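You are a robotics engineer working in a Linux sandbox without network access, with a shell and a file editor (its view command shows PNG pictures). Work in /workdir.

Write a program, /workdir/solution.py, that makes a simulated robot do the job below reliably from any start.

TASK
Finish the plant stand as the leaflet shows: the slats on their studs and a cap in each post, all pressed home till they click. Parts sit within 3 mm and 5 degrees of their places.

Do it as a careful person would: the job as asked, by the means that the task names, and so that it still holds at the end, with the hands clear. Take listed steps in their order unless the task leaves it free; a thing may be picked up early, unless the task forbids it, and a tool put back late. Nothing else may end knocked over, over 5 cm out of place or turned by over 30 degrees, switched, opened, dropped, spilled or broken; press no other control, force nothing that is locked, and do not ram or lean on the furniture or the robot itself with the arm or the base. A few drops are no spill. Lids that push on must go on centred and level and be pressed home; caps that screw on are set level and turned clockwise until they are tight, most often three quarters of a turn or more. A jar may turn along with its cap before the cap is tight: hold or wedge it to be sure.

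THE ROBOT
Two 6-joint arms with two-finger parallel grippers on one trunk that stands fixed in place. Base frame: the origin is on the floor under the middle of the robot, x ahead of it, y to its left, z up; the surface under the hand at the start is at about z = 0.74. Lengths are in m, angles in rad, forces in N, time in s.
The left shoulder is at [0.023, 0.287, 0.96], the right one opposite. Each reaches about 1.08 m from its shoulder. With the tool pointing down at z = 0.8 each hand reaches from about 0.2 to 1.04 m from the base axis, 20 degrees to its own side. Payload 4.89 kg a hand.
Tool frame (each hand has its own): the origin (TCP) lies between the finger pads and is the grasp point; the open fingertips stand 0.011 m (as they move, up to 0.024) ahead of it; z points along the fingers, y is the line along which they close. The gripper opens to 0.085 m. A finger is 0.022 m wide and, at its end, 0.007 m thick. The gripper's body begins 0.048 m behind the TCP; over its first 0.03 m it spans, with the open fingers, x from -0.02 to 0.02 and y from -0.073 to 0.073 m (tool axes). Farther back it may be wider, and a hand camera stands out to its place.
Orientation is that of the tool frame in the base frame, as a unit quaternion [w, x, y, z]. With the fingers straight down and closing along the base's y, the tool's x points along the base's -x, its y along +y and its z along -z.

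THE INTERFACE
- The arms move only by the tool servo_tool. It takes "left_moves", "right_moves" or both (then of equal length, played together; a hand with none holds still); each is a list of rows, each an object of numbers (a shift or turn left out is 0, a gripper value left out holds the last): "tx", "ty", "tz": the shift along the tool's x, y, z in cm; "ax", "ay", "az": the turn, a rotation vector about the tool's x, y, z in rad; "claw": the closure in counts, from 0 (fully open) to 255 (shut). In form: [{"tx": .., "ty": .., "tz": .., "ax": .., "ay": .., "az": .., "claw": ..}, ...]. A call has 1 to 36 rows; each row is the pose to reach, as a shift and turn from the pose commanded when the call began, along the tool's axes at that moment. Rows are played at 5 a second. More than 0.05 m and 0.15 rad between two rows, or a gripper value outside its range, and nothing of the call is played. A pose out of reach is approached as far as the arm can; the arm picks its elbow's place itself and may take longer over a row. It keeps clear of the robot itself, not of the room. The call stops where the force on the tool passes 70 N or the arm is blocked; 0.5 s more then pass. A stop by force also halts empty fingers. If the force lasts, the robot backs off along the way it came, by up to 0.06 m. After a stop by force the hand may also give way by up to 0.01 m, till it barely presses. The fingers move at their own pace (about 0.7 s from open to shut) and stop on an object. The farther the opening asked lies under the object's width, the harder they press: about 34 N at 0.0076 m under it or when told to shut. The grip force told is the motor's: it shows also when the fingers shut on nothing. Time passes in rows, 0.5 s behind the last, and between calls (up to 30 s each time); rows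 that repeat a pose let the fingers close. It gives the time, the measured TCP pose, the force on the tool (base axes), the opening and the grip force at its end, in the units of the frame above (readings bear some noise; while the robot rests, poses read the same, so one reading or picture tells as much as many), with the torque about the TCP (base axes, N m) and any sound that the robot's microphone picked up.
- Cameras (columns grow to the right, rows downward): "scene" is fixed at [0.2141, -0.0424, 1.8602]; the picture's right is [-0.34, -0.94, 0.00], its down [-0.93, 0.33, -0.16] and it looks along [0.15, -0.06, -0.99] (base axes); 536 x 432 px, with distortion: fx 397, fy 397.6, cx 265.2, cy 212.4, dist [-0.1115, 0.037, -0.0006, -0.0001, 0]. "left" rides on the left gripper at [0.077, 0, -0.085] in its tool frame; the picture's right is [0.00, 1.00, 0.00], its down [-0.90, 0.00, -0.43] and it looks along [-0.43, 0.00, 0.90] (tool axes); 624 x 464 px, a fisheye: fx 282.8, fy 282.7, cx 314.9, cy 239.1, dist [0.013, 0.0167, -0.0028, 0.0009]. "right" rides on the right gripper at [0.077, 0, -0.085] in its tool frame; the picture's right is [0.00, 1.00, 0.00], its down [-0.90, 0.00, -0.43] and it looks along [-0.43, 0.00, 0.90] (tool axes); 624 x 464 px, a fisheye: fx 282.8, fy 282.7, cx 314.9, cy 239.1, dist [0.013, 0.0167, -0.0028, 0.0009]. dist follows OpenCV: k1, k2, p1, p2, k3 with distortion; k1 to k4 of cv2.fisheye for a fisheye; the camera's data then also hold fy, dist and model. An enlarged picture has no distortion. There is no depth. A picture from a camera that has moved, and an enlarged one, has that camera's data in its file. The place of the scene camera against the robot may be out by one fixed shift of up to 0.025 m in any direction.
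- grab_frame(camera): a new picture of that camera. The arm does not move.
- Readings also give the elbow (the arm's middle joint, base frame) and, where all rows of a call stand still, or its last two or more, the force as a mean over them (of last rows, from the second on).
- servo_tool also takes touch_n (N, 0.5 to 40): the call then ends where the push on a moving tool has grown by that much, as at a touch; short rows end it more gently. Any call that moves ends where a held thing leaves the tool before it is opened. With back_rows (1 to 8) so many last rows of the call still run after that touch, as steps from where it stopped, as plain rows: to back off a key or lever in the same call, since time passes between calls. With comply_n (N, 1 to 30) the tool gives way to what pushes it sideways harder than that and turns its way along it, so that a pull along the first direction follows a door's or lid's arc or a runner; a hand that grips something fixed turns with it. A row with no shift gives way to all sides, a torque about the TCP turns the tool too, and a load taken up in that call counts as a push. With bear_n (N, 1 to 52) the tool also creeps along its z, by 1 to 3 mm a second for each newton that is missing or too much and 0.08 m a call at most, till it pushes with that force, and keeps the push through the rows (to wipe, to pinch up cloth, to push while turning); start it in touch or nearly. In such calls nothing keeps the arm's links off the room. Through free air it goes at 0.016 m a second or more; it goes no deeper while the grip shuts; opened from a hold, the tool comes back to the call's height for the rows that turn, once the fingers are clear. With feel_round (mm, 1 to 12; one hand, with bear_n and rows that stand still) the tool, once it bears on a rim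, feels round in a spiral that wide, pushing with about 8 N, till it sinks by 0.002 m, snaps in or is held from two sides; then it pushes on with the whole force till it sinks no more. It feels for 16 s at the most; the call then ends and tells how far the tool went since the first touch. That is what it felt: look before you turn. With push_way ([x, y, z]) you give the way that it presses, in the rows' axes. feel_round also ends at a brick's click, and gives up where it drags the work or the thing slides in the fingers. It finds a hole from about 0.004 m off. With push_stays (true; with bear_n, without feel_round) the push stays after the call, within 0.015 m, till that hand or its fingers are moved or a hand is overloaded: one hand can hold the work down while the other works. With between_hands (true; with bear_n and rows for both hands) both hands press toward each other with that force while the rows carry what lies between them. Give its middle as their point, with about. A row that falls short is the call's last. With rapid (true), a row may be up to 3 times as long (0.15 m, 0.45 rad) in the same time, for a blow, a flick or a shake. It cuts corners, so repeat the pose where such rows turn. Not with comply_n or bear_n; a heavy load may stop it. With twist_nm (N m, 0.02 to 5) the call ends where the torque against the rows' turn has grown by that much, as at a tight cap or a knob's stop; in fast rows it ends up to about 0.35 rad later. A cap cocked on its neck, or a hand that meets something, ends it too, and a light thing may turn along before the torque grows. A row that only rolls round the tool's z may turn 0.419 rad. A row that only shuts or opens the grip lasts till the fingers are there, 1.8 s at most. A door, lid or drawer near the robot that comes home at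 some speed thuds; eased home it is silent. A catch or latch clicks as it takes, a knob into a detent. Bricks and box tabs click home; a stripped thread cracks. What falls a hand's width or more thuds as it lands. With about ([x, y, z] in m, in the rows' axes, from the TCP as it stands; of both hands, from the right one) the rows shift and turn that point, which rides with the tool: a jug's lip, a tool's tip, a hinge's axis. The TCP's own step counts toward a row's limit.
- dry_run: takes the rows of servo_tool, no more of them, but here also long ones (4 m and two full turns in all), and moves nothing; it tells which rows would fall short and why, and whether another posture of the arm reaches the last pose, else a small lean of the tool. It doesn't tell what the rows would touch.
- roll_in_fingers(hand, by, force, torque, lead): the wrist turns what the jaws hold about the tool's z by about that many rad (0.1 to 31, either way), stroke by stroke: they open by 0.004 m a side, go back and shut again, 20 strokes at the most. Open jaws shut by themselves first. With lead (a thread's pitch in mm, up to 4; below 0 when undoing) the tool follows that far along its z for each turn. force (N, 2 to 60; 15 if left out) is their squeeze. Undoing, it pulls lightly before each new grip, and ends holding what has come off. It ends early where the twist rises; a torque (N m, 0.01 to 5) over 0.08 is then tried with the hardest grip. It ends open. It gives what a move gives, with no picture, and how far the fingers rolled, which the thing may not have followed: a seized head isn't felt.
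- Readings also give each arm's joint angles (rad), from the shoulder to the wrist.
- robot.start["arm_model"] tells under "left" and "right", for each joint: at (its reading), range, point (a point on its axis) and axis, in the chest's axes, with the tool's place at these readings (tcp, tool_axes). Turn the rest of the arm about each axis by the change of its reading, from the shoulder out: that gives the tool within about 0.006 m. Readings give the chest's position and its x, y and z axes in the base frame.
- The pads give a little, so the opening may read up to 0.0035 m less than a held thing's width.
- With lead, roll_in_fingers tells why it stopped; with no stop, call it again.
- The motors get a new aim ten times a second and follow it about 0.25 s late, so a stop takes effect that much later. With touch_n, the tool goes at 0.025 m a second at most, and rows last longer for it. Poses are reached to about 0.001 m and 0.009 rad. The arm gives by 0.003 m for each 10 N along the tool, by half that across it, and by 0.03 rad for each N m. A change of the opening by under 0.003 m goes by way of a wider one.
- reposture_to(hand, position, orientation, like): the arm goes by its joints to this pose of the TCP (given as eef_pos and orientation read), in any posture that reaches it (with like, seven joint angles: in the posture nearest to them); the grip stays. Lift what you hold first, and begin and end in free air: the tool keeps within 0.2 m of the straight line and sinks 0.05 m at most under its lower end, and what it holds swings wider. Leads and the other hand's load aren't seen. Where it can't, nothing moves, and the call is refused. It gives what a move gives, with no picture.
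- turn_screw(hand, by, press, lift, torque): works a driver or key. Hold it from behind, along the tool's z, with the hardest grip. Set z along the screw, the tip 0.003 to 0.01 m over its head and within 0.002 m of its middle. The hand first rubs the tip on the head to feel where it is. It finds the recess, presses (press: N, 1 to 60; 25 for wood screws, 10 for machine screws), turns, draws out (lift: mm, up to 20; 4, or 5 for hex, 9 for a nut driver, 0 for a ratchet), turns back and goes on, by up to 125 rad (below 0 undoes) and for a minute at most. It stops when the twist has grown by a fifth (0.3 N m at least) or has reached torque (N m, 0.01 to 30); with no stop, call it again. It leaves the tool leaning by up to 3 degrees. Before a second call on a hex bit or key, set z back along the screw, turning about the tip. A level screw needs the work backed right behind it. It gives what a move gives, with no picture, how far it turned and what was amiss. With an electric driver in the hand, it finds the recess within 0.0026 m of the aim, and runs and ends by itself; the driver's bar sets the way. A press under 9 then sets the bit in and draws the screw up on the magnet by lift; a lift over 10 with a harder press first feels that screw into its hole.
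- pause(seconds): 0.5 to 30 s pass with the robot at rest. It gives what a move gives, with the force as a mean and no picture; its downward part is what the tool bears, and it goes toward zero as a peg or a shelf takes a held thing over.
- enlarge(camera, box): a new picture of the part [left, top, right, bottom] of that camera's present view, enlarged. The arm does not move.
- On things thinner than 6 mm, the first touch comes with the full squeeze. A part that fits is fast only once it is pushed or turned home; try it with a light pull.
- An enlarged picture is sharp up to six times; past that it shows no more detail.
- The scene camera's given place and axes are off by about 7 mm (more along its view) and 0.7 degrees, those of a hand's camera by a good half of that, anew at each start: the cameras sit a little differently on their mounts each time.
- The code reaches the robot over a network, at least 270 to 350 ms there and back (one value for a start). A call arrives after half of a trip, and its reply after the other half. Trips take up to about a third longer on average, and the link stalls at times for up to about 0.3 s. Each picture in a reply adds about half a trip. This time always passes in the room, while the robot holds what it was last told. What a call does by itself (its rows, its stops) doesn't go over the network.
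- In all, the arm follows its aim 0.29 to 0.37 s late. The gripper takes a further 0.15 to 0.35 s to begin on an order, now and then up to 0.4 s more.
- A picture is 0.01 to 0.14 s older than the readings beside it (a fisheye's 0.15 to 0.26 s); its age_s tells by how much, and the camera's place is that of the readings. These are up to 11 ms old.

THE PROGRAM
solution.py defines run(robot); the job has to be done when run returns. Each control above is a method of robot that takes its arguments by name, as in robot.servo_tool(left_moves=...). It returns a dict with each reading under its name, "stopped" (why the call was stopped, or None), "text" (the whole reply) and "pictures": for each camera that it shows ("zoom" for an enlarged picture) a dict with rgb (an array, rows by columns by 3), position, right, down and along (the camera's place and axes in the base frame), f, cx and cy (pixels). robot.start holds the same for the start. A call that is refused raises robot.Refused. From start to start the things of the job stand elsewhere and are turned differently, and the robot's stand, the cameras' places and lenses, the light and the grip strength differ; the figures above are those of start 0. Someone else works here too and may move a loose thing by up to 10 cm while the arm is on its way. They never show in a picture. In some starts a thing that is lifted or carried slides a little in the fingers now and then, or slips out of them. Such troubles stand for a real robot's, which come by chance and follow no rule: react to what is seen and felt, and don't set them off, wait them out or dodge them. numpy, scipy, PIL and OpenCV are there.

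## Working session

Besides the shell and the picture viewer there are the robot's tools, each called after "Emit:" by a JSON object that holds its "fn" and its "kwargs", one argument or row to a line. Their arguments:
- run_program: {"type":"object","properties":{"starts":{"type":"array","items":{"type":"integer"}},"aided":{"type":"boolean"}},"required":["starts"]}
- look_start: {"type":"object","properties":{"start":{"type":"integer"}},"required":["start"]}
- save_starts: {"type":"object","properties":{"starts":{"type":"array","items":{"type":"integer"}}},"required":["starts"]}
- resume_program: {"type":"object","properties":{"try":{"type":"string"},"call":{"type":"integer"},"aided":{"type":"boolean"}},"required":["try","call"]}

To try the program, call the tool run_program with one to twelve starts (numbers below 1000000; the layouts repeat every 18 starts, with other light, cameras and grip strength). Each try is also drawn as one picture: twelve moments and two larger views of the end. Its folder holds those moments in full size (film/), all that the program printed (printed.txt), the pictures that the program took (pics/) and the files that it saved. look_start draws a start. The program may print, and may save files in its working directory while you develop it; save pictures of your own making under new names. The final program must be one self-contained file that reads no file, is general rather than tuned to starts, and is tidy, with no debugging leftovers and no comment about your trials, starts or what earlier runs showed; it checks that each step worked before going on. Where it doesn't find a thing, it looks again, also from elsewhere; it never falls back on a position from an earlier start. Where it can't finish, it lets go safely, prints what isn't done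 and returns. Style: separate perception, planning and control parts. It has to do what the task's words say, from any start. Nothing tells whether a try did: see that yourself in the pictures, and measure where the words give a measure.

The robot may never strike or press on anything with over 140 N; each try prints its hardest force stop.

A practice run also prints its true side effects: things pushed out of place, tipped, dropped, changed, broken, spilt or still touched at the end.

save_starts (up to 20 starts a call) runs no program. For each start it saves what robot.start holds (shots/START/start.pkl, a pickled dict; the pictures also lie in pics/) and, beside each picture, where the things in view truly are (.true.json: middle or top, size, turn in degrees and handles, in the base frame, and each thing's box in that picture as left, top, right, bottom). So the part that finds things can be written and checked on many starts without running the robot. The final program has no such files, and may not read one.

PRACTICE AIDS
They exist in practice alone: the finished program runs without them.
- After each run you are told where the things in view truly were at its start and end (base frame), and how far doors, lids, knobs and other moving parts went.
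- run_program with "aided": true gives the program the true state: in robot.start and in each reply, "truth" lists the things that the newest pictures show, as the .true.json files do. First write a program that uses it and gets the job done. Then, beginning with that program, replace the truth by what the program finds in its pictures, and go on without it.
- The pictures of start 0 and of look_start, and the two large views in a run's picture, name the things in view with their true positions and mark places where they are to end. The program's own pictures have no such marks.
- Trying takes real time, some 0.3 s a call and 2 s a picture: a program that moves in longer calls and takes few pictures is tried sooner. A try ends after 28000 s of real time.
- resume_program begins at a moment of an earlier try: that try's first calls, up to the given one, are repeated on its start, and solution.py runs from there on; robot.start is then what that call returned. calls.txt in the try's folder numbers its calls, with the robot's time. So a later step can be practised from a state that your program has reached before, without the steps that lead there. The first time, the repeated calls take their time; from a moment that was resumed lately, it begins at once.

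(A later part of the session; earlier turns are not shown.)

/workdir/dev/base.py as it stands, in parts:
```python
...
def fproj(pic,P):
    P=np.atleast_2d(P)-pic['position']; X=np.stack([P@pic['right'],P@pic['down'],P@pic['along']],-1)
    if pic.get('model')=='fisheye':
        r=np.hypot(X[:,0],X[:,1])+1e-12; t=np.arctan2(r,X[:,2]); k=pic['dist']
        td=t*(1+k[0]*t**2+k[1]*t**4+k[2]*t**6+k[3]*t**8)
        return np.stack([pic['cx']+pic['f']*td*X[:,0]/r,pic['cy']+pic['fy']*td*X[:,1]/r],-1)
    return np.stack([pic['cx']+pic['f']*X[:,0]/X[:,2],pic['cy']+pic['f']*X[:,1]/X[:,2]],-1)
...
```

View /workdir/pics/t.png

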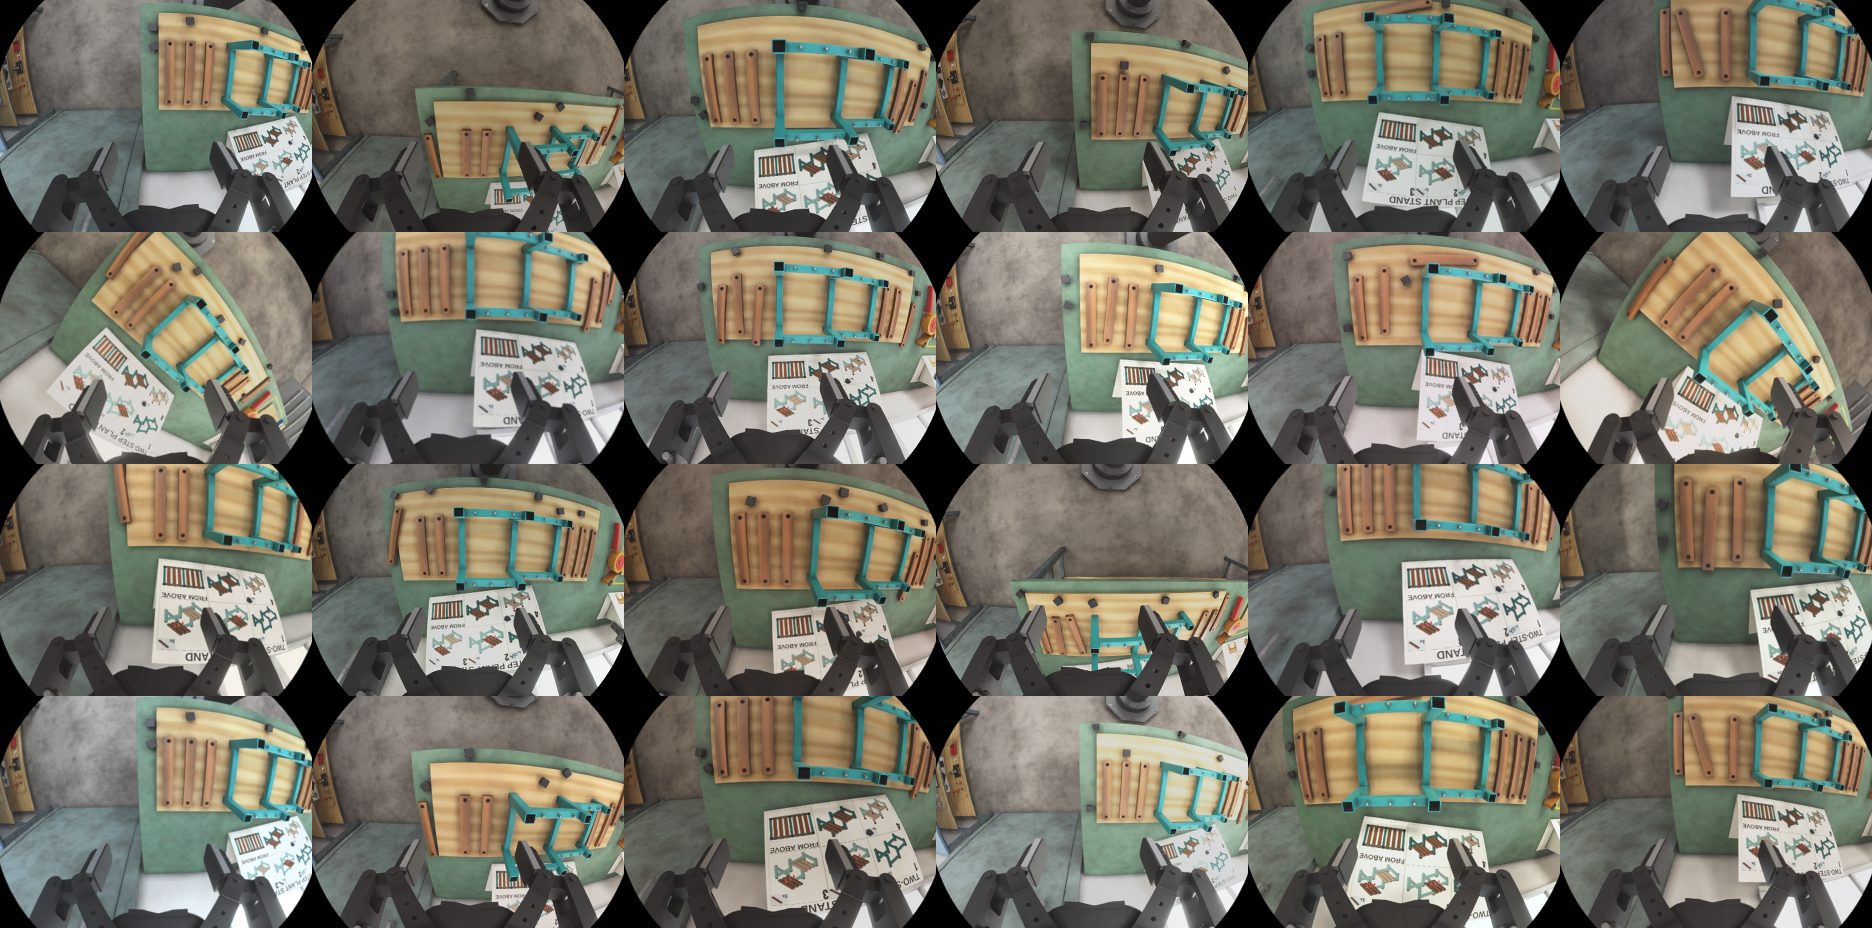

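```bash
mkdir -p /workdir/src; cd /workdir; df -h . | tail -1; cat > src/p1.py <<'EOF'
"""Finish the two-step plant stand: three slats on the low step, three on the high step, then six caps.

The file has five parts: shapes (geometry and the measures of the kit), perception (pictures to poses),
planning (reach, clearance, viewpoints, grasps), control (the two hands) and the job that ties them together.
Lengths are in metres and angles in radians; a pose is a 4 x 4 matrix in the base frame.
"""
import itertools
import math
from dataclasses import dataclass

import cv2
import numpy as np
from scipy.optimize import least_squares
from scipy.spatial.transform import Rotation

# =====================================================================================================
# Shapes
# =====================================================================================================

X, Y, Z = np.eye(3)
CORNER_SIGNS = np.array(list(itertools.product((-1.0, 1.0), repeat=3)))


def make_pose(rotation=None, position=(0.0, 0.0, 0.0)):
    pose = np.eye(4)
    if rotation is not None:
        pose[:3, :3] = rotation
    pose[:3, 3] = position
    return pose


def shift(x=0.0, y=0.0, z=0.0):
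    return make_pose(position=(x, y, z))


def turn(axis, angle=1.0):
    return make_pose(cv2.Rodrigues(np.asarray(axis, float) * angle)[0])


def inverse(pose):
    return make_pose(pose[:3, :3].T, -pose[:3, :3].T @ pose[:3, 3])


def transform(pose, points):
    return np.asarray(points, float) @ pose[:3, :3].T + pose[:3, 3]


def unit(vectors):
    return vectors / (np.linalg.norm(vectors, axis=-1, keepdims=True) + 1e-12)


def rotation_vector(rotation):
    return Rotation.from_matrix(rotation).as_rotvec()


def nudged(pose, step):
    """The pose shifted by step[:3] and turned by step[3:], both in its own axes."""
    return pose @ shift(*step[:3]) @ turn(step[3:])


def difference(pose, other):
    """The step that `nudged` needs to take `pose` to `other`."""
    relative = inverse(pose) @ other
    return np.concatenate([relative[:3, 3], rotation_vector(relative[:3, :3])])


def distance(pose, other):
    return float(np.linalg.norm(pose[:3, 3] - other[:3, 3]))


def angle_between(a, b):
    return math.acos(max(-1.0, min(1.0, float(a @ b))))


class Boxes:
    """A set of oriented boxes, each with a margin of room that it asks for."""

    def __init__(self, centres=(), halves=(), axes=None, margins=0.0):
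        self.centres = np.array(centres, float).reshape(-1, 3)
        self.halves = np.array(halves, float).reshape(-1, 3)
        count = len(self.centres)
        self.axes = np.broadcast_to(np.eye(3) if axes is None else axes, (count, 3, 3))
        self.margins = np.broadcast_to(margins, (count,))

    @classmethod
    def spanning(cls, limits, margins=0.0):
        """From rows of (x from, x to, y from, y to, z from, z to)."""
        limits = np.array(limits, float).reshape(-1, 3, 2)
        return cls(limits.mean(2), np.ptp(limits, axis=2) / 2, margins=margins)

    @classmethod
    def joined(cls, sets):
        sets = [cls(), *sets]
        return cls(*(np.concatenate([getattr(one, field) for one in sets])
                     for field in ("centres", "halves", "axes", "margins")))

    def __len__(self):
        return len(self.centres)

    def __getitem__(self, index):
        return Boxes(self.centres[index], self.halves[index], self.axes[index], self.margins[index])

    def __add__(self, other):
        return Boxes.joined([self, other])

    def at(self, pose):
        return Boxes(transform(pose, self.centres), self.halves, pose[:3, :3] @ self.axes, self.margins)

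    def grown(self, amount):
        return Boxes(self.centres, self.halves + amount, self.axes, self.margins)

    def corners(self):
        return self.centres[:, None] + (CORNER_SIGNS * self.halves[:, None]) @ self.axes.transpose(0, 2, 1)

    def crossed_by(self, origin, points, beyond=1.0):
        """For each point: does the ray from the origin meet a box within `beyond` times the way to the point?"""
        start = np.einsum("bi,bij->bj", origin - self.centres, self.axes)[:, None]
        way = (points - origin) @ self.axes
        way = np.where(np.abs(way) < 1e-12, 1e-12, way)
        first, second = (-self.halves[:, None] - start) / way, (self.halves[:, None] - start) / way
        enter, leave = np.minimum(first, second).max(2), np.maximum(first, second).min(2)
        return ((enter < leave) & (leave > 0) & (enter < beyond)).any(0)

    def gap_to(self, other, enough=0.03):
        """The least room between the two sets beyond their margins (separating axes), up to `enough`."""
        offset = other.centres[None] - self.centres[:, None]
        margin = self.margins[:, None] + other.margins[None]
        local = np.abs(np.einsum("abi,bij->abj", offset, other.axes)) - other.halves
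        rough = np.linalg.norm(np.maximum(local, 0), axis=2) - np.linalg.norm(self.halves, axis=1)[:, None]
        i, j = np.nonzero(rough - margin < enough)
        if not len(i):
            return enough
        mine, theirs = self.axes[i].transpose(0, 2, 1), other.axes[j].transpose(0, 2, 1)
        skew = np.cross(mine[:, :, None], theirs[:, None]).reshape(-1, 9, 3)
        normals = np.concatenate([mine, theirs, unit(skew + 1e-7)], axis=1)
        extent = (np.abs(normals @ self.axes[i]) @ self.halves[i][:, :, None]
                  + np.abs(normals @ other.axes[j]) @ other.halves[j][:, :, None])
        gaps = (np.abs(normals @ offset[i, j][:, :, None]) - extent)[:, :, 0].max(1) - margin[i, j]
        return min(enough, float(gaps.min()))


# ----- The kit. The stand's origin is the middle of its foot; x runs along the slats, +y toward the low step.

BENCH_HEIGHT = 0.74
BOARD_THICKNESS = 0.01
HALF_SPAN = 0.095
POST_HALF, OPENING_HALF, BAR_HALF = 0.0125, 0.0105, 0.01
LOW_RAIL_TOP, HIGH_RAIL_TOP, CROSSBAR_TOP = 0.065, 0.125, 0.04
STUD_HEIGHT = 0.012
STUD_PLACES = (0.085, 0.0375, 0.1325)
RING_RADIUS = 0.0065
POST_TOPS = np.array([(side * HALF_SPAN, y, top) for y, top in ((0.17, 0.087), (0.0, 0.147), (-0.17, 0.147))
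                      for side in (1, -1)])


def _bars(xs, ys, top, along):
    half = [BAR_HALF] * 3
    half[along] = HALF_SPAN - POST_HALF if along == 0 else 0.085 - POST_HALF
    centres = [(x, y, top - BAR_HALF) for x in xs for y in ys]
    return Boxes(centres, [half] * len(centres))


POSTS = Boxes(POST_TOPS * (1, 1, 0.5), [(POST_HALF, POST_HALF, top / 2) for top in POST_TOPS[:, 2]])
LOW_RAILS = _bars((-HALF_SPAN, HALF_SPAN), (0.085,), LOW_RAIL_TOP, along=1)
HIGH_RAILS = _bars((-HALF_SPAN, HALF_SPAN), (-0.085,), HIGH_RAIL_TOP, along=1)
CROSSBARS = _bars((0.0,), (-0.17, 0.0, 0.17), CROSSBAR_TOP, along=0)
STAND = Boxes.joined([POSTS, LOW_RAILS, HIGH_RAILS, CROSSBARS])
STUDS = Boxes.spanning([(x - 0.003, x + 0.003, way * y - 0.003, way * y + 0.003, top, top + STUD_HEIGHT)
                        for way, top in ((1, LOW_RAIL_TOP), (-1, HIGH_RAIL_TOP))
                        for y in STUD_PLACES for x in (-HALF_SPAN, HALF_SPAN)])


@dataclass(frozen=True, eq=False)
class Kind:
    """A kind of part. Its origin is where it is gripped; z points up when it is mounted."""
    name: str
    colour: str
    shape: Boxes
    rounding: tuple      # radius of each box's edges
    symmetry: int        # alike after 1/symmetry of a turn about z
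    engagement: float    # how far it travels from first entering to home

    @property
    def top(self):
        return self.shape.halves[0, 2]

    def alike(self, pose):
        return [pose @ turn(Z, 2 * math.pi * k / self.symmetry) for k in range(self.symmetry)]


SLAT = Kind("slat", "wood", Boxes([(0, 0, 0)], [(0.108, 0.015, 0.0075)]), (0.0005,), 2, STUD_HEIGHT)
CAP = Kind("cap", "black", Boxes([(0, 0, 0), (0, 0, -0.011)], [(0.0125, 0.0125, 0.0045), (0.0103, 0.0103, 0.0065)]),
           (0.0015, 0.0012), 4, 0.013)
CAP_LYING = math.radians(77)


@dataclass(eq=False)
class Part:
    kind: Kind
    pose: np.ndarray
    measured: bool = False
    failures: int = 0

    def boxes(self):
        return self.kind.shape.at(self.pose)


@dataclass(eq=False)
class Seat:
    """Where a part belongs, in the stand's axes."""
    name: str
    kind: Kind
    place: np.ndarray
    step: int
    post: int = -1
    filled: bool = False
    clicked: bool = False


def leaflet_seats():
    """The twelve seats in the leaflet's order."""
    seats = [Seat(f"{level} slat {number + 1}", SLAT, shift(0, way * y, top + SLAT.top), step)
             for level, way, top, step in (("low", 1, LOW_RAIL_TOP, 2), ("high", -1, HIGH_RAIL_TOP, 3))
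             for number, y in enumerate(STUD_PLACES)]
    return seats + [Seat(f"cap {post + 1}", CAP, shift(*top) @ shift(z=CAP.top), 4, post)
                    for post, top in enumerate(POST_TOPS)]


def resting(kind, rotation, x, y, support):
    """The pose of a part that rests with this rotation on a level support."""
    return shift(x, y, support - kind.shape.at(rotation).corners()[..., 2].min()) @ rotation


# ----- The hand, in the tool's axes.

FULL_OPENING = 0.085
PAD_HALF_WIDTH = 0.011
CAMERA_MOUNT = make_pose(np.array([Y, unit(np.array([-0.903, 0, -0.43])), unit(np.array([-0.43, 0, 0.903]))]).T,
                         (0.077, 0, -0.085))
HAND_BODY = Boxes.spanning([(-0.02, 0.02, -0.075, 0.075, -0.1, -0.048),
                            (-0.04, 0.04, -0.04, 0.04, -0.2, -0.095),
                            (-0.056, -0.028, -0.02, 0.02, -0.122, -0.08)], margins=0.006)
CAMERA_BODY = Boxes.spanning([(0.066, 0.104, -0.018, 0.018, -0.115, -0.077),
                              (0.035, 0.07, -0.008, 0.008, -0.128, -0.098)], margins=0.006)


def fingertip(opening):
    """How far the fingertips stand ahead of the TCP."""
    return math.sqrt(0.0572 ** 2 - (opening / 2 - 0.005) ** 2) - 0.0327


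def fingers(opening):
    inner, tip = opening / 2, fingertip(opening)
    pieces = [(PAD_HALF_WIDTH, inner, inner + 0.007, tip - 0.038, tip),
              (0.008, inner + 0.007, inner + 0.0145, tip - 0.04, tip - 0.0065),
              (0.008, inner + 0.007, inner + 0.022, tip - 0.04, tip - 0.02),
              (0.0195, inner - 0.002, inner + 0.036, -0.05, tip - 0.037)]
    return Boxes.spanning([(-half, half, way * near, way * far, back, front)
                           for half, near, far, back, front in pieces for way in (1, -1)],
                          margins=np.repeat([0.0, 0.0, 0.0, 0.002], 2))

EOF
cat > src/p2.py <<'EOF'

# =====================================================================================================
# Perception
# =====================================================================================================


def ramp(values, zero, one):
    return np.clip((values - zero) / (one - zero), 0, 1)


def chroma(rgb):
    """Redness and blueness against green, as logarithms, so that they hardly depend on the light."""
    logs = np.log(rgb + 3.0)
    return logs[..., 0] - logs[..., 1], logs[..., 2] - logs[..., 1]


def colour_cast(picture):
    """The chroma of the gripper's own grey body, which fills the bottom middle of a hand camera's picture."""
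    height, width = picture["rgb"].shape[:2]
    body = picture["rgb"][int(0.95 * height):, int(0.44 * width):int(0.56 * width)]
    return tuple(float(np.clip(value, -0.12, 0.12)) for value in chroma(body.reshape(-1, 3).mean(0)))


class View:
    """One picture with its camera; `blind` are the boxes of the robot's hand that hide part of it."""

    def __init__(self, picture, mount_error=np.zeros(6), cast=(0.0, 0.0), blind=Boxes()):
        axes = np.array([picture["right"], picture["down"], picture["along"]], float).T
        self.reported = make_pose(Rotation.from_matrix(axes).as_matrix(), picture["position"])
        self.pose = nudged(self.reported, mount_error)
        self.rgb, self.cast, self.blind = picture["rgb"], cast, blind
        self.focal = np.array([picture["f"], picture.get("fy", picture["f"])], float)
        self.centre = np.array([picture["cx"], picture["cy"]], float)
        self.model, self.distortion = picture.get("model"), picture.get("dist")
        self._maps = None

    @property
    def origin(self):
        return self.pose[:3, 3]

    def project(self, points):
        """Pixels of points; those outside the lens's field land far outside the picture."""
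        local = (np.asarray(points, float) - self.origin) @ self.pose[:3, :3]
        flat = local[..., :2] / np.maximum(local[..., 2:], 1e-6)
        radius = np.linalg.norm(flat, axis=-1, keepdims=True) + 1e-12
        field = 4.0
        if self.model == "fisheye":
            angle, field = np.arctan(radius), math.tan(1.08)
            flat = flat / radius * angle * np.polyval([*self.distortion[::-1], 1], angle ** 2)
        elif self.model == "radial":
            flat, field = flat * np.polyval([*self.distortion[1::-1], 1], radius ** 2), 1.3
        return np.where(radius < field, self.centre + self.focal * flat, -1000.0)

    def contains(self, pixels, border=1):
        return ((pixels >= border) & (pixels <= np.array(self.rgb.shape[1::-1]) - 1 - border)).all(-1)

    def map(self, name):
        """The smoothed picture, or how much each pixel (0 to 1) has one of the scene's colours."""
        if self._maps is None:
            smooth = cv2.GaussianBlur(self.rgb.astype(np.float32), (0, 0), 0.8)
            red, blue = chroma(cv2.GaussianBlur(smooth, (0, 0), 0.8))
            red, blue = red - self.cast[0], blue - self.cast[1]
            vivid, hue = np.hypot(red, blue), np.degrees(np.arctan2(-blue, red))
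            warm = ramp(vivid, 0.1, 0.18) * ramp(hue, 10, 20) * ramp(vivid, 0.95, 0.8)
            self._maps = {
                "smooth": smooth,
                "teal": ramp(-red, 0.2, 0.4) * ramp(blue - red, 0.15, 0.3) * ramp(blue, 0.25, 0.15),
                "wood": warm * ramp(hue, 61, 53),
                "board": warm * ramp(hue, 55, 61) * ramp(hue, 105, 95),
                "bench": ramp(vivid, 0.1, 0.16) * ramp(hue, 105, 115) * ramp(hue, 168, 160),
                "black": ramp(np.hypot(red, blue - 0.02), 0.19, 0.09) * ramp(smooth[..., 1], 170, 130),
            }
            self._maps["not teal"] = 1 - self._maps["teal"]
        return self._maps[name]

    def sample(self, name, pixels):
        pixels = pixels.astype(np.float32)
        return cv2.remap(self.map(name).astype(np.float32, copy=False), pixels[..., 0], pixels[..., 1],
                         cv2.INTER_LINEAR)


class Sheet:
    """A grid on a level plane, onto which pictures are laid and shapes are cast as a camera sees them."""

    def __init__(self, pose, half_x, half_y, cell):
        self.pose, self.cell = pose, cell
        self.half = np.array([round(half_x / cell), round(half_y / cell)])
        self.shape = tuple(2 * self.half[::-1] + 1)

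    def point(self, column, row):
        x, y = (np.asarray(column) - self.half[0]) * self.cell, (np.asarray(row) - self.half[1]) * self.cell
        return transform(self.pose, np.stack([x, y, np.zeros_like(x)], -1))

    def shadow(self, origin, boxes):
        """The cells that the boxes cover, seen from the origin."""
        mask = np.zeros(self.shape, np.uint8)
        local = inverse(self.pose)
        eye = transform(local, origin)
        rays = unit(transform(local, boxes.corners()) - eye)
        cells = (eye[:2] + rays[..., :2] * (eye[2] / np.maximum(-rays[..., 2:], 0.05))) / self.cell + self.half
        for corners in np.round(cells * 8).astype(np.int32):
            cv2.fillConvexPoly(mask, cv2.convexHull(corners), 1, shift=3)
        return mask.astype(np.float32)

    def lay(self, view, names, hidden_by=Boxes()):
        """The view's colour maps on the sheet, followed by the mask of the cells that it sees."""
        pixels = view.project(self.point(*np.meshgrid(np.arange(self.shape[1]), np.arange(self.shape[0]))))
        seen = view.contains(pixels) * (1 - self.shadow(view.origin, view.blind + hidden_by))
        return [view.sample(name, pixels) * seen for name in names] + [seen]

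    def mosaic(self, views, names, hidden_by=Boxes()):
        """The mean of each colour map over the views that see a cell, followed by their number."""
        *sums, count = np.sum([self.lay(view, names, hidden_by) for view in views], axis=0)
        return [total / np.maximum(count, 1) for total in sums] + [count]


def correlate(image, template):
    return cv2.filter2D(image, -1, template, borderType=cv2.BORDER_CONSTANT)


def peak(scores):
    _, best, _, (column, row) = cv2.minMaxLoc(scores)
    return best, column, row


def footprint(boxes, half, cell):
    """A template of the boxes as seen from straight above."""
    return Sheet(np.eye(4), half, half, cell).shadow(100 * Z, boxes)


def across(origin, points, tangents, outward):
    """Unit steps that cross a contour squarely, as seen from the origin, from its inside to its outside."""
    normals = unit(np.cross(tangents, points - origin))
    return normals * np.where((normals * outward).sum(1) < 0, -1, 1)[:, None]


def find_edges(view, points, normals, colour, span):
    """How far along each normal (within the span) the colour ends, and whether such an edge is there."""
    pixel = np.median(np.linalg.norm(points - view.origin, axis=1)) / view.focal[0]
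    step = max(0.5 * pixel, span / 30)
    near, far = max(1, round(0.8 * pixel / step)), max(3, round(max(2.6 * pixel, 0.0007) / step))
    count = math.ceil(span / step) + 1
    offsets = np.arange(-count - far, count + far + 1) * step
    pixels = view.project(points[:, None] + offsets[:, None] * normals[:, None])
    tones, likeness = np.sqrt(view.sample("smooth", pixels)), view.sample(colour, pixels)

    def moved(values, by):
        return values[:, far + by:far + by + 2 * count + 1]

    slope = np.linalg.norm(moved(tones, 1) - moved(tones, -1), axis=2)
    contrast = np.mean([moved(likeness, -by) - moved(likeness, by) for by in range(near, far + 1)], axis=0)
    merit = slope * np.maximum(contrast, 0) ** 2 / (1 + (offsets[far:-far] / span) ** 2)
    rows, best = np.arange(len(points)), 1 + merit[:, 1:-1].argmax(1)
    for _ in range(2):
        best = np.clip(best + np.argmax([slope[rows, best + by] for by in (-1, 0, 1)], axis=0) - 1, 1, 2 * count - 1)
    before, middle, after = (slope[rows, best + by] for by in (-1, 0, 1))
    fraction = np.clip(0.5 * (before - after) / np.minimum(before - 2 * middle + after, -1e-6), -0.5, 0.5)
    found = (contrast[rows, best] > 0.3) & view.contains(pixels[rows, best + far], border=3)
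    return (best - count + fraction) * step, found


# ----- The stand


def search_stand(views, around, half, cell, yaws):
    """The level pose near `around` that best explains the teal in the views, and how well (0 to 1)."""
    levels = []
    for bars in (LOW_RAILS, HIGH_RAILS, CROSSBARS):
        sheet = Sheet(around @ shift(z=bars.centres[0, 2]), half + 0.2, half + 0.2, cell)
        teal, count = sheet.mosaic(views, ["teal"])
        levels.append((bars, np.where(count > 0, teal, 0.1).astype(np.float32)))
    best = (-1.0, around)
    for yaw in yaws:
        total = 0
        for bars, teal in levels:
            inside, beside = (footprint(bars.grown(by).at(turn(Z, yaw)), 0.22, cell) for by in (-0.002, 0.03))
            total = total + correlate(teal, inside / inside.sum() - 0.5 * beside / beside.sum()) / len(levels)
        score, column, row = peak(total)
        if score / 0.8 > best[0]:
            x, y, _ = sheet.point(column, row)
            best = (score / 0.8, make_pose(around[:3, :3], (x, y, around[2, 3])) @ turn(Z, yaw))
    return best[1], best[0]


def find_stand(views):
    """The stand anywhere within the robot's reach, to about a centimetre."""
    middle = shift(0.65, 0, BENCH_HEIGHT + BOARD_THICKNESS)
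    rough, _ = search_stand(views, middle, 0.55, 0.008, np.radians(np.arange(0, 360, 5)))
    return search_stand(views, rough, 0.03, 0.003, np.radians(np.arange(-6, 6.1, 1)))


@dataclass
class Sighting:
    """Points on a post's opening (stand's axes), each on a plane through the camera (normals in its axes)."""
    view: View
    post: int
    points: np.ndarray
    normals: np.ndarray


def sight_posts(view, stand, posts, hidden_by=Boxes(), stray=0.02):
    """The edges of the open posts that the view shows within `stray` of where they are expected."""
    cell = 0.0005
    hole, mouth, rim = (footprint(Boxes([(0, 0, 0)], [(half, half, 0)]), 0.014, cell)
                        for half in (OPENING_HALF - 0.001, OPENING_HALF, POST_HALF))
    rim = rim - mouth
    sides = np.repeat([X, Y, -X, -Y], 9, axis=0)
    tangents = np.cross(Z, sides)
    outline = OPENING_HALF * (sides + tangents * np.tile(np.linspace(-0.72, 0.72, 9), 4)[:, None])
    sightings = []
    for post in posts:
        top = stand @ shift(*POST_TOPS[post])
        if unit(view.origin - top[:3, 3])[2] < 0.45:
            continue
        others = hidden_by + POSTS[np.arange(len(POSTS)) != post].at(stand)
        sheet = Sheet(top, stray + 0.014, stray + 0.014, cell)
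        teal, seen = sheet.lay(view, ["teal"], others)
        dark = (seen - teal) * ramp(sheet.lay(view, ["black"])[0], -1, 0.5)
        scores = correlate(dark - teal, hole / hole.sum()) + correlate(2 * teal - seen, rim / rim.sum())
        edge = len(hole) // 2
        score, column, row = peak(scores[edge:-edge, edge:-edge])
        if score < 0.45:
            continue
        points = transform(make_pose(top[:3, :3], sheet.point(column + edge, row + edge)), outline)
        normals = across(view.origin, points, tangents @ top[:3, :3].T, sides @ top[:3, :3].T)
        offsets, found = find_edges(view, points, normals, "not teal", 0.0015)
        found &= ~(view.blind + others).crossed_by(view.origin, points)
        if (found.reshape(4, -1).sum(1) >= 3).sum() >= 3:
            rays = points + offsets[:, None] * normals - view.origin
            planes = unit(np.cross(tangents @ top[:3, :3].T, rays)) @ view.pose[:3, :3]
            sightings.append(Sighting(view, post, (POST_TOPS[post] + outline)[found], planes[found]))
    return sightings


def misfit(sighting, stand, camera):
    """In millimetres, how far the sighted points lie off their planes."""
    return 1000 * (transform(inverse(camera) @ stand, sighting.points) * sighting.normals).sum(1)


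def fit_stand(sightings, stand):
    """The stand slid and turned on its support to fit the sightings, and the typical misfit (mm)."""
    def placed(values):
        return nudged(stand, np.array([values[0], values[1], 0, 0, 0, values[2] * 5]) / 1000)

    def errors(values):
        return np.concatenate([misfit(one, placed(values), one.view.pose) for one in sightings] + [values * 0.2])

    result = least_squares(errors, np.zeros(3), loss="soft_l1", f_scale=0.2)
    return placed(result.x), float(np.median(np.abs(result.fun[:-3])))


def calibrate(sightings, stand):
    """Solve together for the stand's pose and each camera's error on its mount; `sightings` is keyed by hand."""
    scale = np.concatenate([[0.02, 0.02, 0.002, 0.05], np.tile([0.004] * 3 + [0.007] * 3, len(sightings))])

    def unpack(values):
        values = values * scale
        return nudged(stand, np.array([*values[:3], 0, 0, values[3]])), dict(zip(sightings, values[4:].reshape(-1, 6)))

    def errors(values):
        pose, mounts = unpack(values)
        return np.concatenate([misfit(one, pose, nudged(one.view.reported, mounts[side]))
                               for side in sightings for one in sightings[side]] + [0.3 * values])

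    result = least_squares(errors, np.zeros(len(scale)), loss="soft_l1", f_scale=0.3)
    return *unpack(result.x), float(np.median(np.abs(result.fun[:-len(scale)])))


# ----- The loose parts


def outline(kind, pose, origin):
    """Points and outward normals of the part's silhouette, seen from the origin."""
    points, normals = [], []
    eye = transform(inverse(pose), origin)
    for index, (centre, half, radius) in enumerate(zip(kind.shape.centres, kind.shape.halves, kind.rounding)):
        core, own, steps = half - radius, [], []
        for along, first, second in ((0, 1, 2), (1, 2, 0), (2, 0, 1)):
            for a, b in itertools.product((-1, 1), repeat=2):
                if (a * (eye - centre)[first] > core[first]) == (b * (eye - centre)[second] > core[second]):
                    continue
                count = int(np.clip(core[along] / 0.0007, 4, 30))
                edge = np.zeros((count, 3))
                edge[:, along] = np.linspace(-0.95, 0.95, count) * core[along]
                edge[:, first], edge[:, second] = a * core[first], b * core[second]
                step = across(eye, centre + edge, np.eye(3)[along], a * np.eye(3)[first] + b * np.eye(3)[second])
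                own.append(centre + edge + radius * step)
                steps.append(step)
        own, steps = np.concatenate(own), np.concatenate(steps)
        free = ~kind.shape[np.arange(len(kind.shape)) != index].crossed_by(eye, own + 0.0002 * steps, beyond=9)
        points.append(own[free])
        normals.append(steps[free])
    return transform(pose, np.concatenate(points)), np.concatenate(normals) @ pose[:3, :3].T


def rings(pose, origin):
    """Points and outward normals of the two black rings on a slat's top, seen from the origin."""
    angles = np.tile(np.linspace(0, 2 * math.pi, 24, endpoint=False), 2)
    spokes = np.stack([np.cos(angles), np.sin(angles), 0 * angles], 1)
    points = transform(pose, RING_RADIUS * spokes + np.repeat([X, -X], 24, axis=0) * HALF_SPAN + SLAT.top * Z)
    spokes = spokes @ pose[:3, :3].T
    facing = unit(origin - points) @ pose[:3, 2] > 0.25
    return points[facing], across(origin, points, np.cross(pose[:3, 2], spokes), spokes)[facing]


def visible_edges(kind, pose, view, hidden_by, span):
    """For each contour of the part that the view should show: (colour, points, normals, offsets, found)."""
    contours = [(kind.colour, *outline(kind, pose, view.origin))]
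    if kind is SLAT:
        contours.append(("black", *rings(pose, view.origin)))
    for colour, points, normals in contours:
        clear = view.contains(view.project(points), border=4)
        clear &= ~(view.blind + hidden_by).crossed_by(view.origin, points)
        if clear.sum() >= 3:
            yield colour, points[clear], normals[clear], *find_edges(view, points[clear], normals[clear], colour, span)


@dataclass
class Fit:
    pose: np.ndarray
    agreement: float     # share of the expected edges that are where the pose puts them
    ring_agreement: float
    edges: int


def fit_part(kind, pose, views, spread, hidden_by=Boxes(), spans=(0.005, 0.003, 0.002, 0.0012, 0.0012), axes=None):
    """Refine a part's pose on its edges in the views.

    `spread` is how far the pose may be off: three shifts and three turns along `axes` (the part's own by default).
    """
    start = pose
    axes = pose[:3, :3] if axes is None else axes
    for span in spans:
        matches = [match[1:] for view in views for match in visible_edges(kind, pose, view, hidden_by, span)]
        if not matches:
            return Fit(pose, 0.0, 0.0, 0)
        points, normals, offsets, found = (np.concatenate(field) for field in zip(*matches))
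        rows = np.hstack([normals @ axes, np.cross(points - pose[:3, 3], normals) @ axes])[found]
        drift = np.concatenate([(pose - start)[:3, 3] @ axes, rotation_vector(pose[:3, :3] @ start[:3, :3].T) @ axes])
        prior, step = (0.0005 / np.asarray(spread)) ** 2, np.zeros(6)
        for tolerance in (span, span / 2, span / 4, span / 4):
            weights = 1 / (1 + ((offsets[found] - rows @ step) / tolerance) ** 2) ** 2
            step = np.linalg.solve((rows.T * weights) @ rows + np.diag(prior),
                                   (rows.T * weights) @ offsets[found] - prior * drift)
        pose = make_pose(turn(axes @ step[3:])[:3, :3] @ pose[:3, :3], pose[:3, 3] + axes @ step[:3])
    return judge_part(kind, pose, views, hidden_by)


def judge_part(kind, pose, views, hidden_by=Boxes(), tolerance=0.0006):
    hits, ring_hits = [], []
    for view in views:
        pixel = np.linalg.norm(view.origin - pose[:3, 3]) / view.focal[0]
        for colour, _, _, offsets, found in visible_edges(kind, pose, view, hidden_by, 2 * tolerance + pixel):
            (hits if colour == kind.colour else ring_hits).extend(found & (np.abs(offsets) < tolerance + pixel / 2))
    return Fit(pose, float(np.mean(hits + ring_hits or 0)), float(np.mean(ring_hits or 0)), len(hits + ring_hits))

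EOF
cat > dev/lib.py <<'EOF'
import sys,glob,pickle,json,time,os
src=''.join(open(f).read() for f in sorted(glob.glob('/workdir/src/p?.py')))
open('/workdir/dev/_all.py','w').write(src)
sys.path.insert(0,'/workdir/dev')
from _all import *
np.set_printoptions(precision=4,suppress=True,linewidth=170)
def truth(s):
    th={}
    for k in (s%18,s%18+18):
      for c in ['scene','left','right']:
        for t in json.load(open(f'/workdir/shots/{k}/pics/000_{c}.true.json'))['things']: th[(t['name'],tuple(t['centre']))]=t
    return list(th.values())
def true_stand(s):
    fr=[t for t in truth(s) if t['name']=='stand frame'][0]
    return shift(*fr['centre'][:2],.75)@turn(Z,np.radians(fr['yaw']+90))
def q2R(q): return Rotation.from_quat([*q[1:],q[0]]).as_matrix()
def draw_boxes(im,view,boxes,col=(0,0,255),k=1):
    for c in boxes.corners():
        for i in range(8):
            for b in (1,2,4):
                if not i&b:
                    u=view.project(c[i]+np.linspace(0,1,8)[:,None]*(c[i|b]-c[i]))
                    if (u>-999).all(): cv2.polylines(im,[np.round(((u+.5)*k-.5)*8).astype(np.int32)],False,col,1,cv2.LINE_AA,3)
EOF
cat > dev/t1.py <<'EOF'
from lib import *
for s in range(36):
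    d=pickle.load(open(f'shots/{s}/start.pkl','rb')); t=time.time()
    V=[View(d['pictures']['scene'])]
    for h in ('left','right'):
        T=make_pose(q2R(d[h+'_orientation']),d[h+'_eef_pos'])
        V.append(View(d['pictures'][h],cast=colour_cast(d['pictures'][h]),blind=(fingers(.085)+HAND_BODY[:1]).grown(.002).at(T)))
    p,sc=find_stand(V); e=difference(true_stand(s),p)
    print(s,'%.2f'%sc,(e[:2]*1000).round(0),np.degrees(e[5]).round(1),'%.1fs'%(time.time()-t),end=' | ' if s%3<2 else '\n')
Zs=[pickle.load(open(f,'rb')) for f in sorted(glob.glob('runs/005_start0/f?.pkl'))]
cast=colour_cast(pickle.load(open('shots/0/start.pkl','rb'))['pictures']['right'])
V=[View(z,cast=cast,blind=(fingers(.085)+HAND_BODY[:1]).grown(.002).at(make_pose(z['tR'],z['tp']))) for z in Zs]
st=true_stand(0)@shift(.005,-.004,0)@turn(Z,.02)
t=time.time(); S=[sight_posts(v,st,range(6)) for v in V]; print([len(x) for x in S],time.time()-t)
p,m,r=calibrate({'right':sum(S,[])},st); print(difference(true_stand(0),p)*1000,m['right']*1000,r,time.time()-t)
ims=[]
for v in V[1],V[3]:
    v.pose=nudged(v.reported,m['right']); im=v.rgb[:,:,::-1].copy(); draw_boxes(im,v,(STAND+STUDS).at(p)); draw_boxes(im,v,v.blind,(0,255,0)); ims.append(im)
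cv2.imwrite('pics/t.png',np.hstack(ims))
EOF
PYTHONPATH=dev python3 dev/t1.py
```

```text
/dev/vda        252G  1.6G   80G   2% /Traceback (most recent call last):
  File "/workdir/dev/t1.py", line 1, in <module>
    from lib import *
  File "/workdir/dev/lib.py", line 5, in <module>
    from _all import *
  File "/workdir/dev/_all.py", line 11, in <module>
    import cv2
ModuleNotFoundError: No module named 'cv2'
```

View /workdir/pics/t.png

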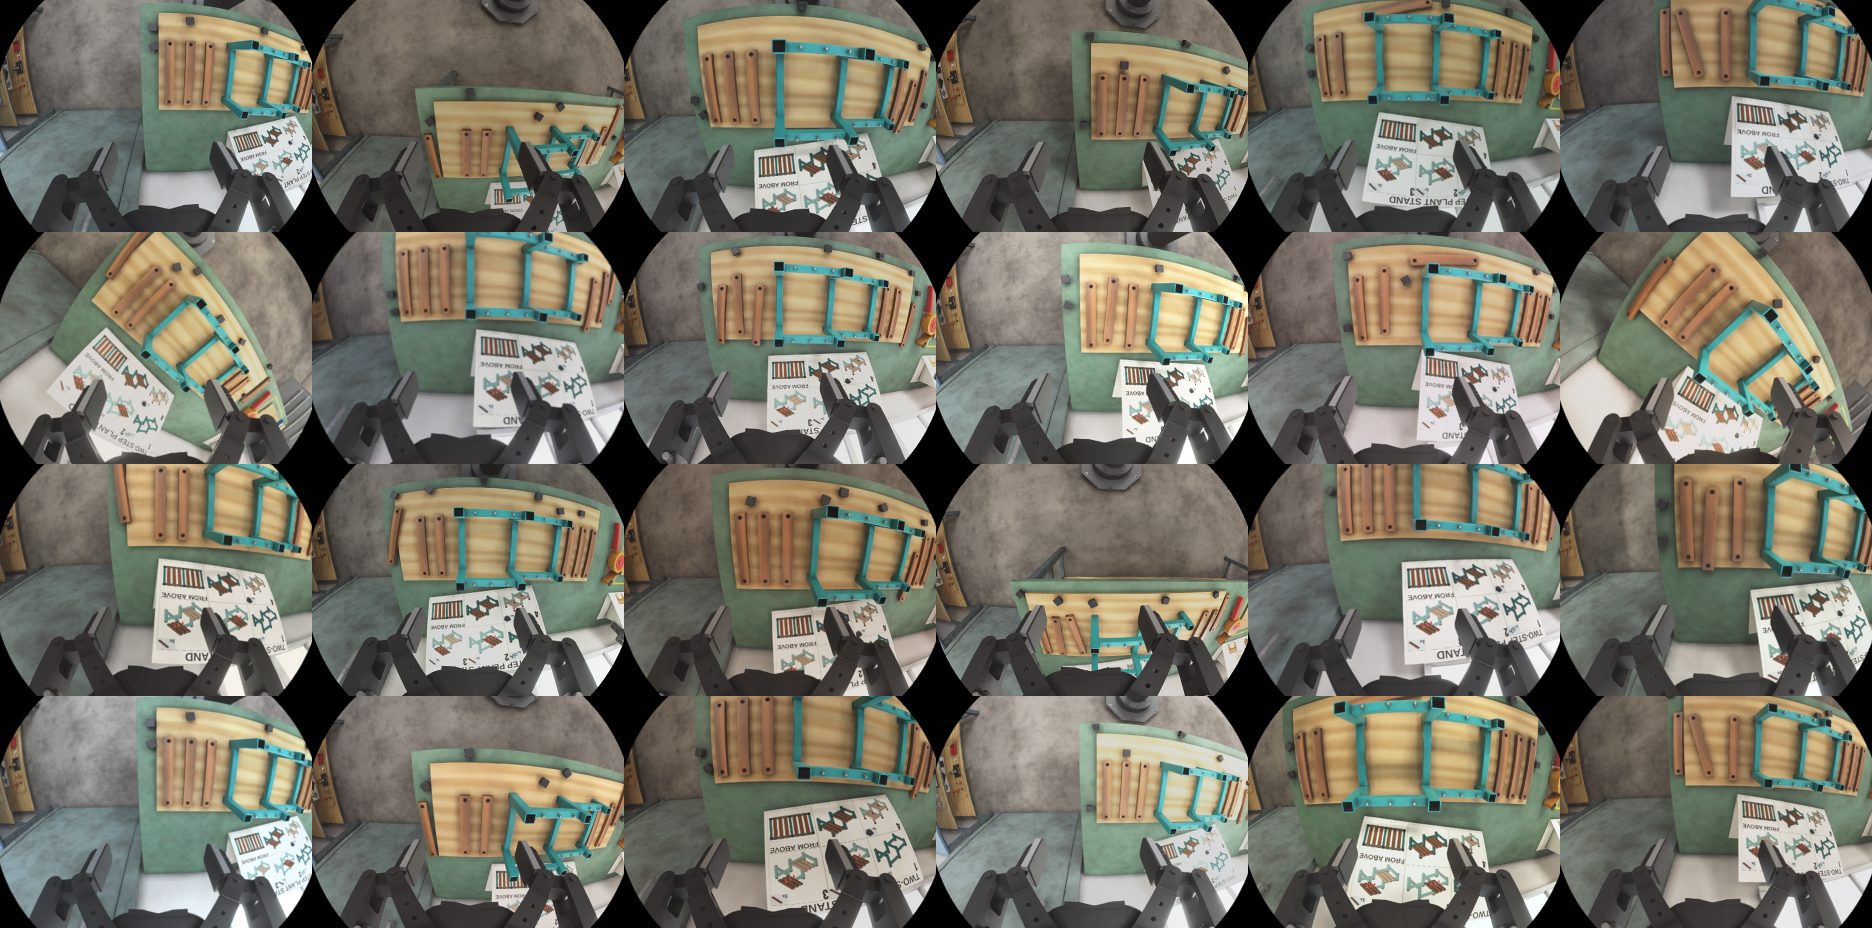

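```bash
cd /workdir; python3 dev/t1.py
```

```text
0 0.94 [-3. -1.] 0.0 0.6s | 1 0.91 [-4.  5.] 0.0 0.5s | 2 0.64 [ 0. -3.] 0.0 0.6s
3 0.72 [-1.  1.] 0.0 0.5s | 4 0.73 [-3. -3.] 0.0 0.5s | 5 0.73 [-3.  5.] 0.0 0.6s
6 0.77 [-1.  6.] 1.0 0.6s | 7 0.77 [1. 2.] 0.0 0.6s | 8 0.71 [ 5. -1.] 0.0 0.5s
9 0.81 [ 0. -0.] 0.0 0.5s | 10 0.89 [-3.  2.] 0.0 0.5s | 11 0.79 [-7. -8.] -0.0 0.6s
12 0.86 [5. 0.] 0.0 0.6s | 13 0.67 [-3.  2.] 0.0 0.5s | 14 0.75 [ 0. -2.] 0.0 0.5s
15 0.87 [  2. -10.] 0.0 0.5s | 16 0.81 [-12.  -6.] 0.0 0.5s | 17 0.88 [2. 0.] 0.0 0.5s
18 0.58 [-1. -3.] 0.0 0.5s | 19 0.89 [ 1. -1.] 0.0 0.5s | 20 0.62 [5. 3.] 0.0 0.5s
21 0.70 [-4.  1.] 0.0 0.5s | 22 0.62 [ 2. -1.] 1.0 0.5s | 23 0.70 [  5. -11.] 0.0 0.5s
24 0.83 [7. 3.] -0.0 0.6s | 25 0.92 [-4. -3.] 0.0 0.5s | 26 0.71 [3. 0.] 0.0 0.5s
27 0.57 [-3.  4.] 0.0 0.5s | 28 0.75 [ 0. -6.] 0.0 0.5s | 29 0.65 [ 10. -28.] -5.0 0.6s
30 0.57 [0. 0.] 0.0 0.6s | 31 0.89 [0. 2.] 0.0 0.6s | 32 0.69 [-3.  3.] 0.0 0.6s
33 0.75 [-6. 30.] 0.0 0.6s | 34 0.78 [1. 2.] 0.0 0.6s | 35 0.79 [-1.  0.] 0.0 0.6s
[1, 4, 4, 4, 4, 3] 0.37548089027404785
[ 0.3882  0.2675  0.0239  0.      0.     -0.3874] [-4.894   0.7322 -2.6729  0.5505 -9.1422  2.2717] 0.19133305996485894 0.4788641929626465
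```

View /workdir/pics/t.png

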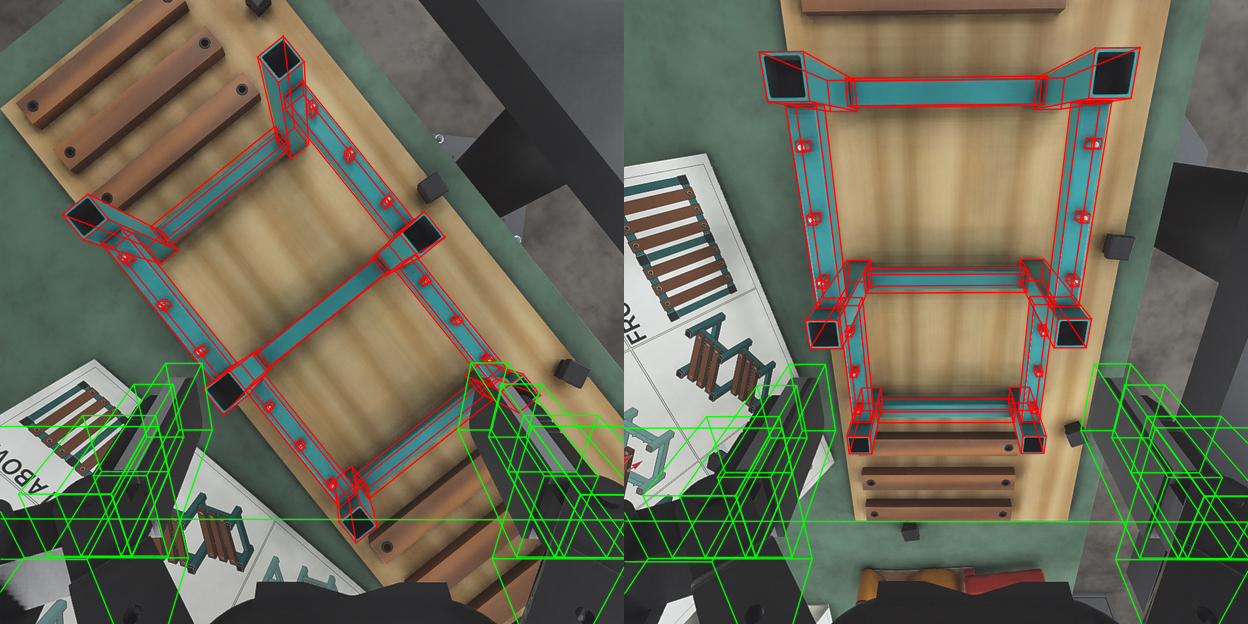

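```bash
cd /workdir; cat > dev/t2.py <<'EOF'
from lib import *
import _all
Zs=[pickle.load(open(f,'rb')) for f in sorted(glob.glob('runs/005_start0/f?.pkl'))]
cast=colour_cast(pickle.load(open('shots/0/start.pkl','rb'))['pictures']['right'])
m=np.array([-5.05,1.13,-2.62,1.91,-8.67,1.93])/1000
V=[View(z,m,cast=cast) for z in Zs]
st=true_stand(0)@shift(.0004,.00025,0)
rows=[]
for v in V[0],V[2]:
    r=[];r2=[]
    for p in range(6):
        sh=Sheet(st@shift(*POST_TOPS[p]),.025,.025,.00025)
        t,b,_=sh.lay(v,['teal','black'])
        px=v.project(sh.point(*np.meshgrid(np.arange(201),np.arange(201))))
        r.append(cv2.remap(v.rgb,*px.astype(np.float32).transpose(2,0,1),cv2.INTER_LINEAR)[:,:,::-1]); r2.append((np.dstack([t,t*0,b])*255).astype(np.uint8))
    rows+=[np.hstack(r),np.hstack(r2)]
cv2.imwrite('pics/t.png',np.vstack(rows))
EOF
python3 dev/t2.py
```

```text
(no output)
```

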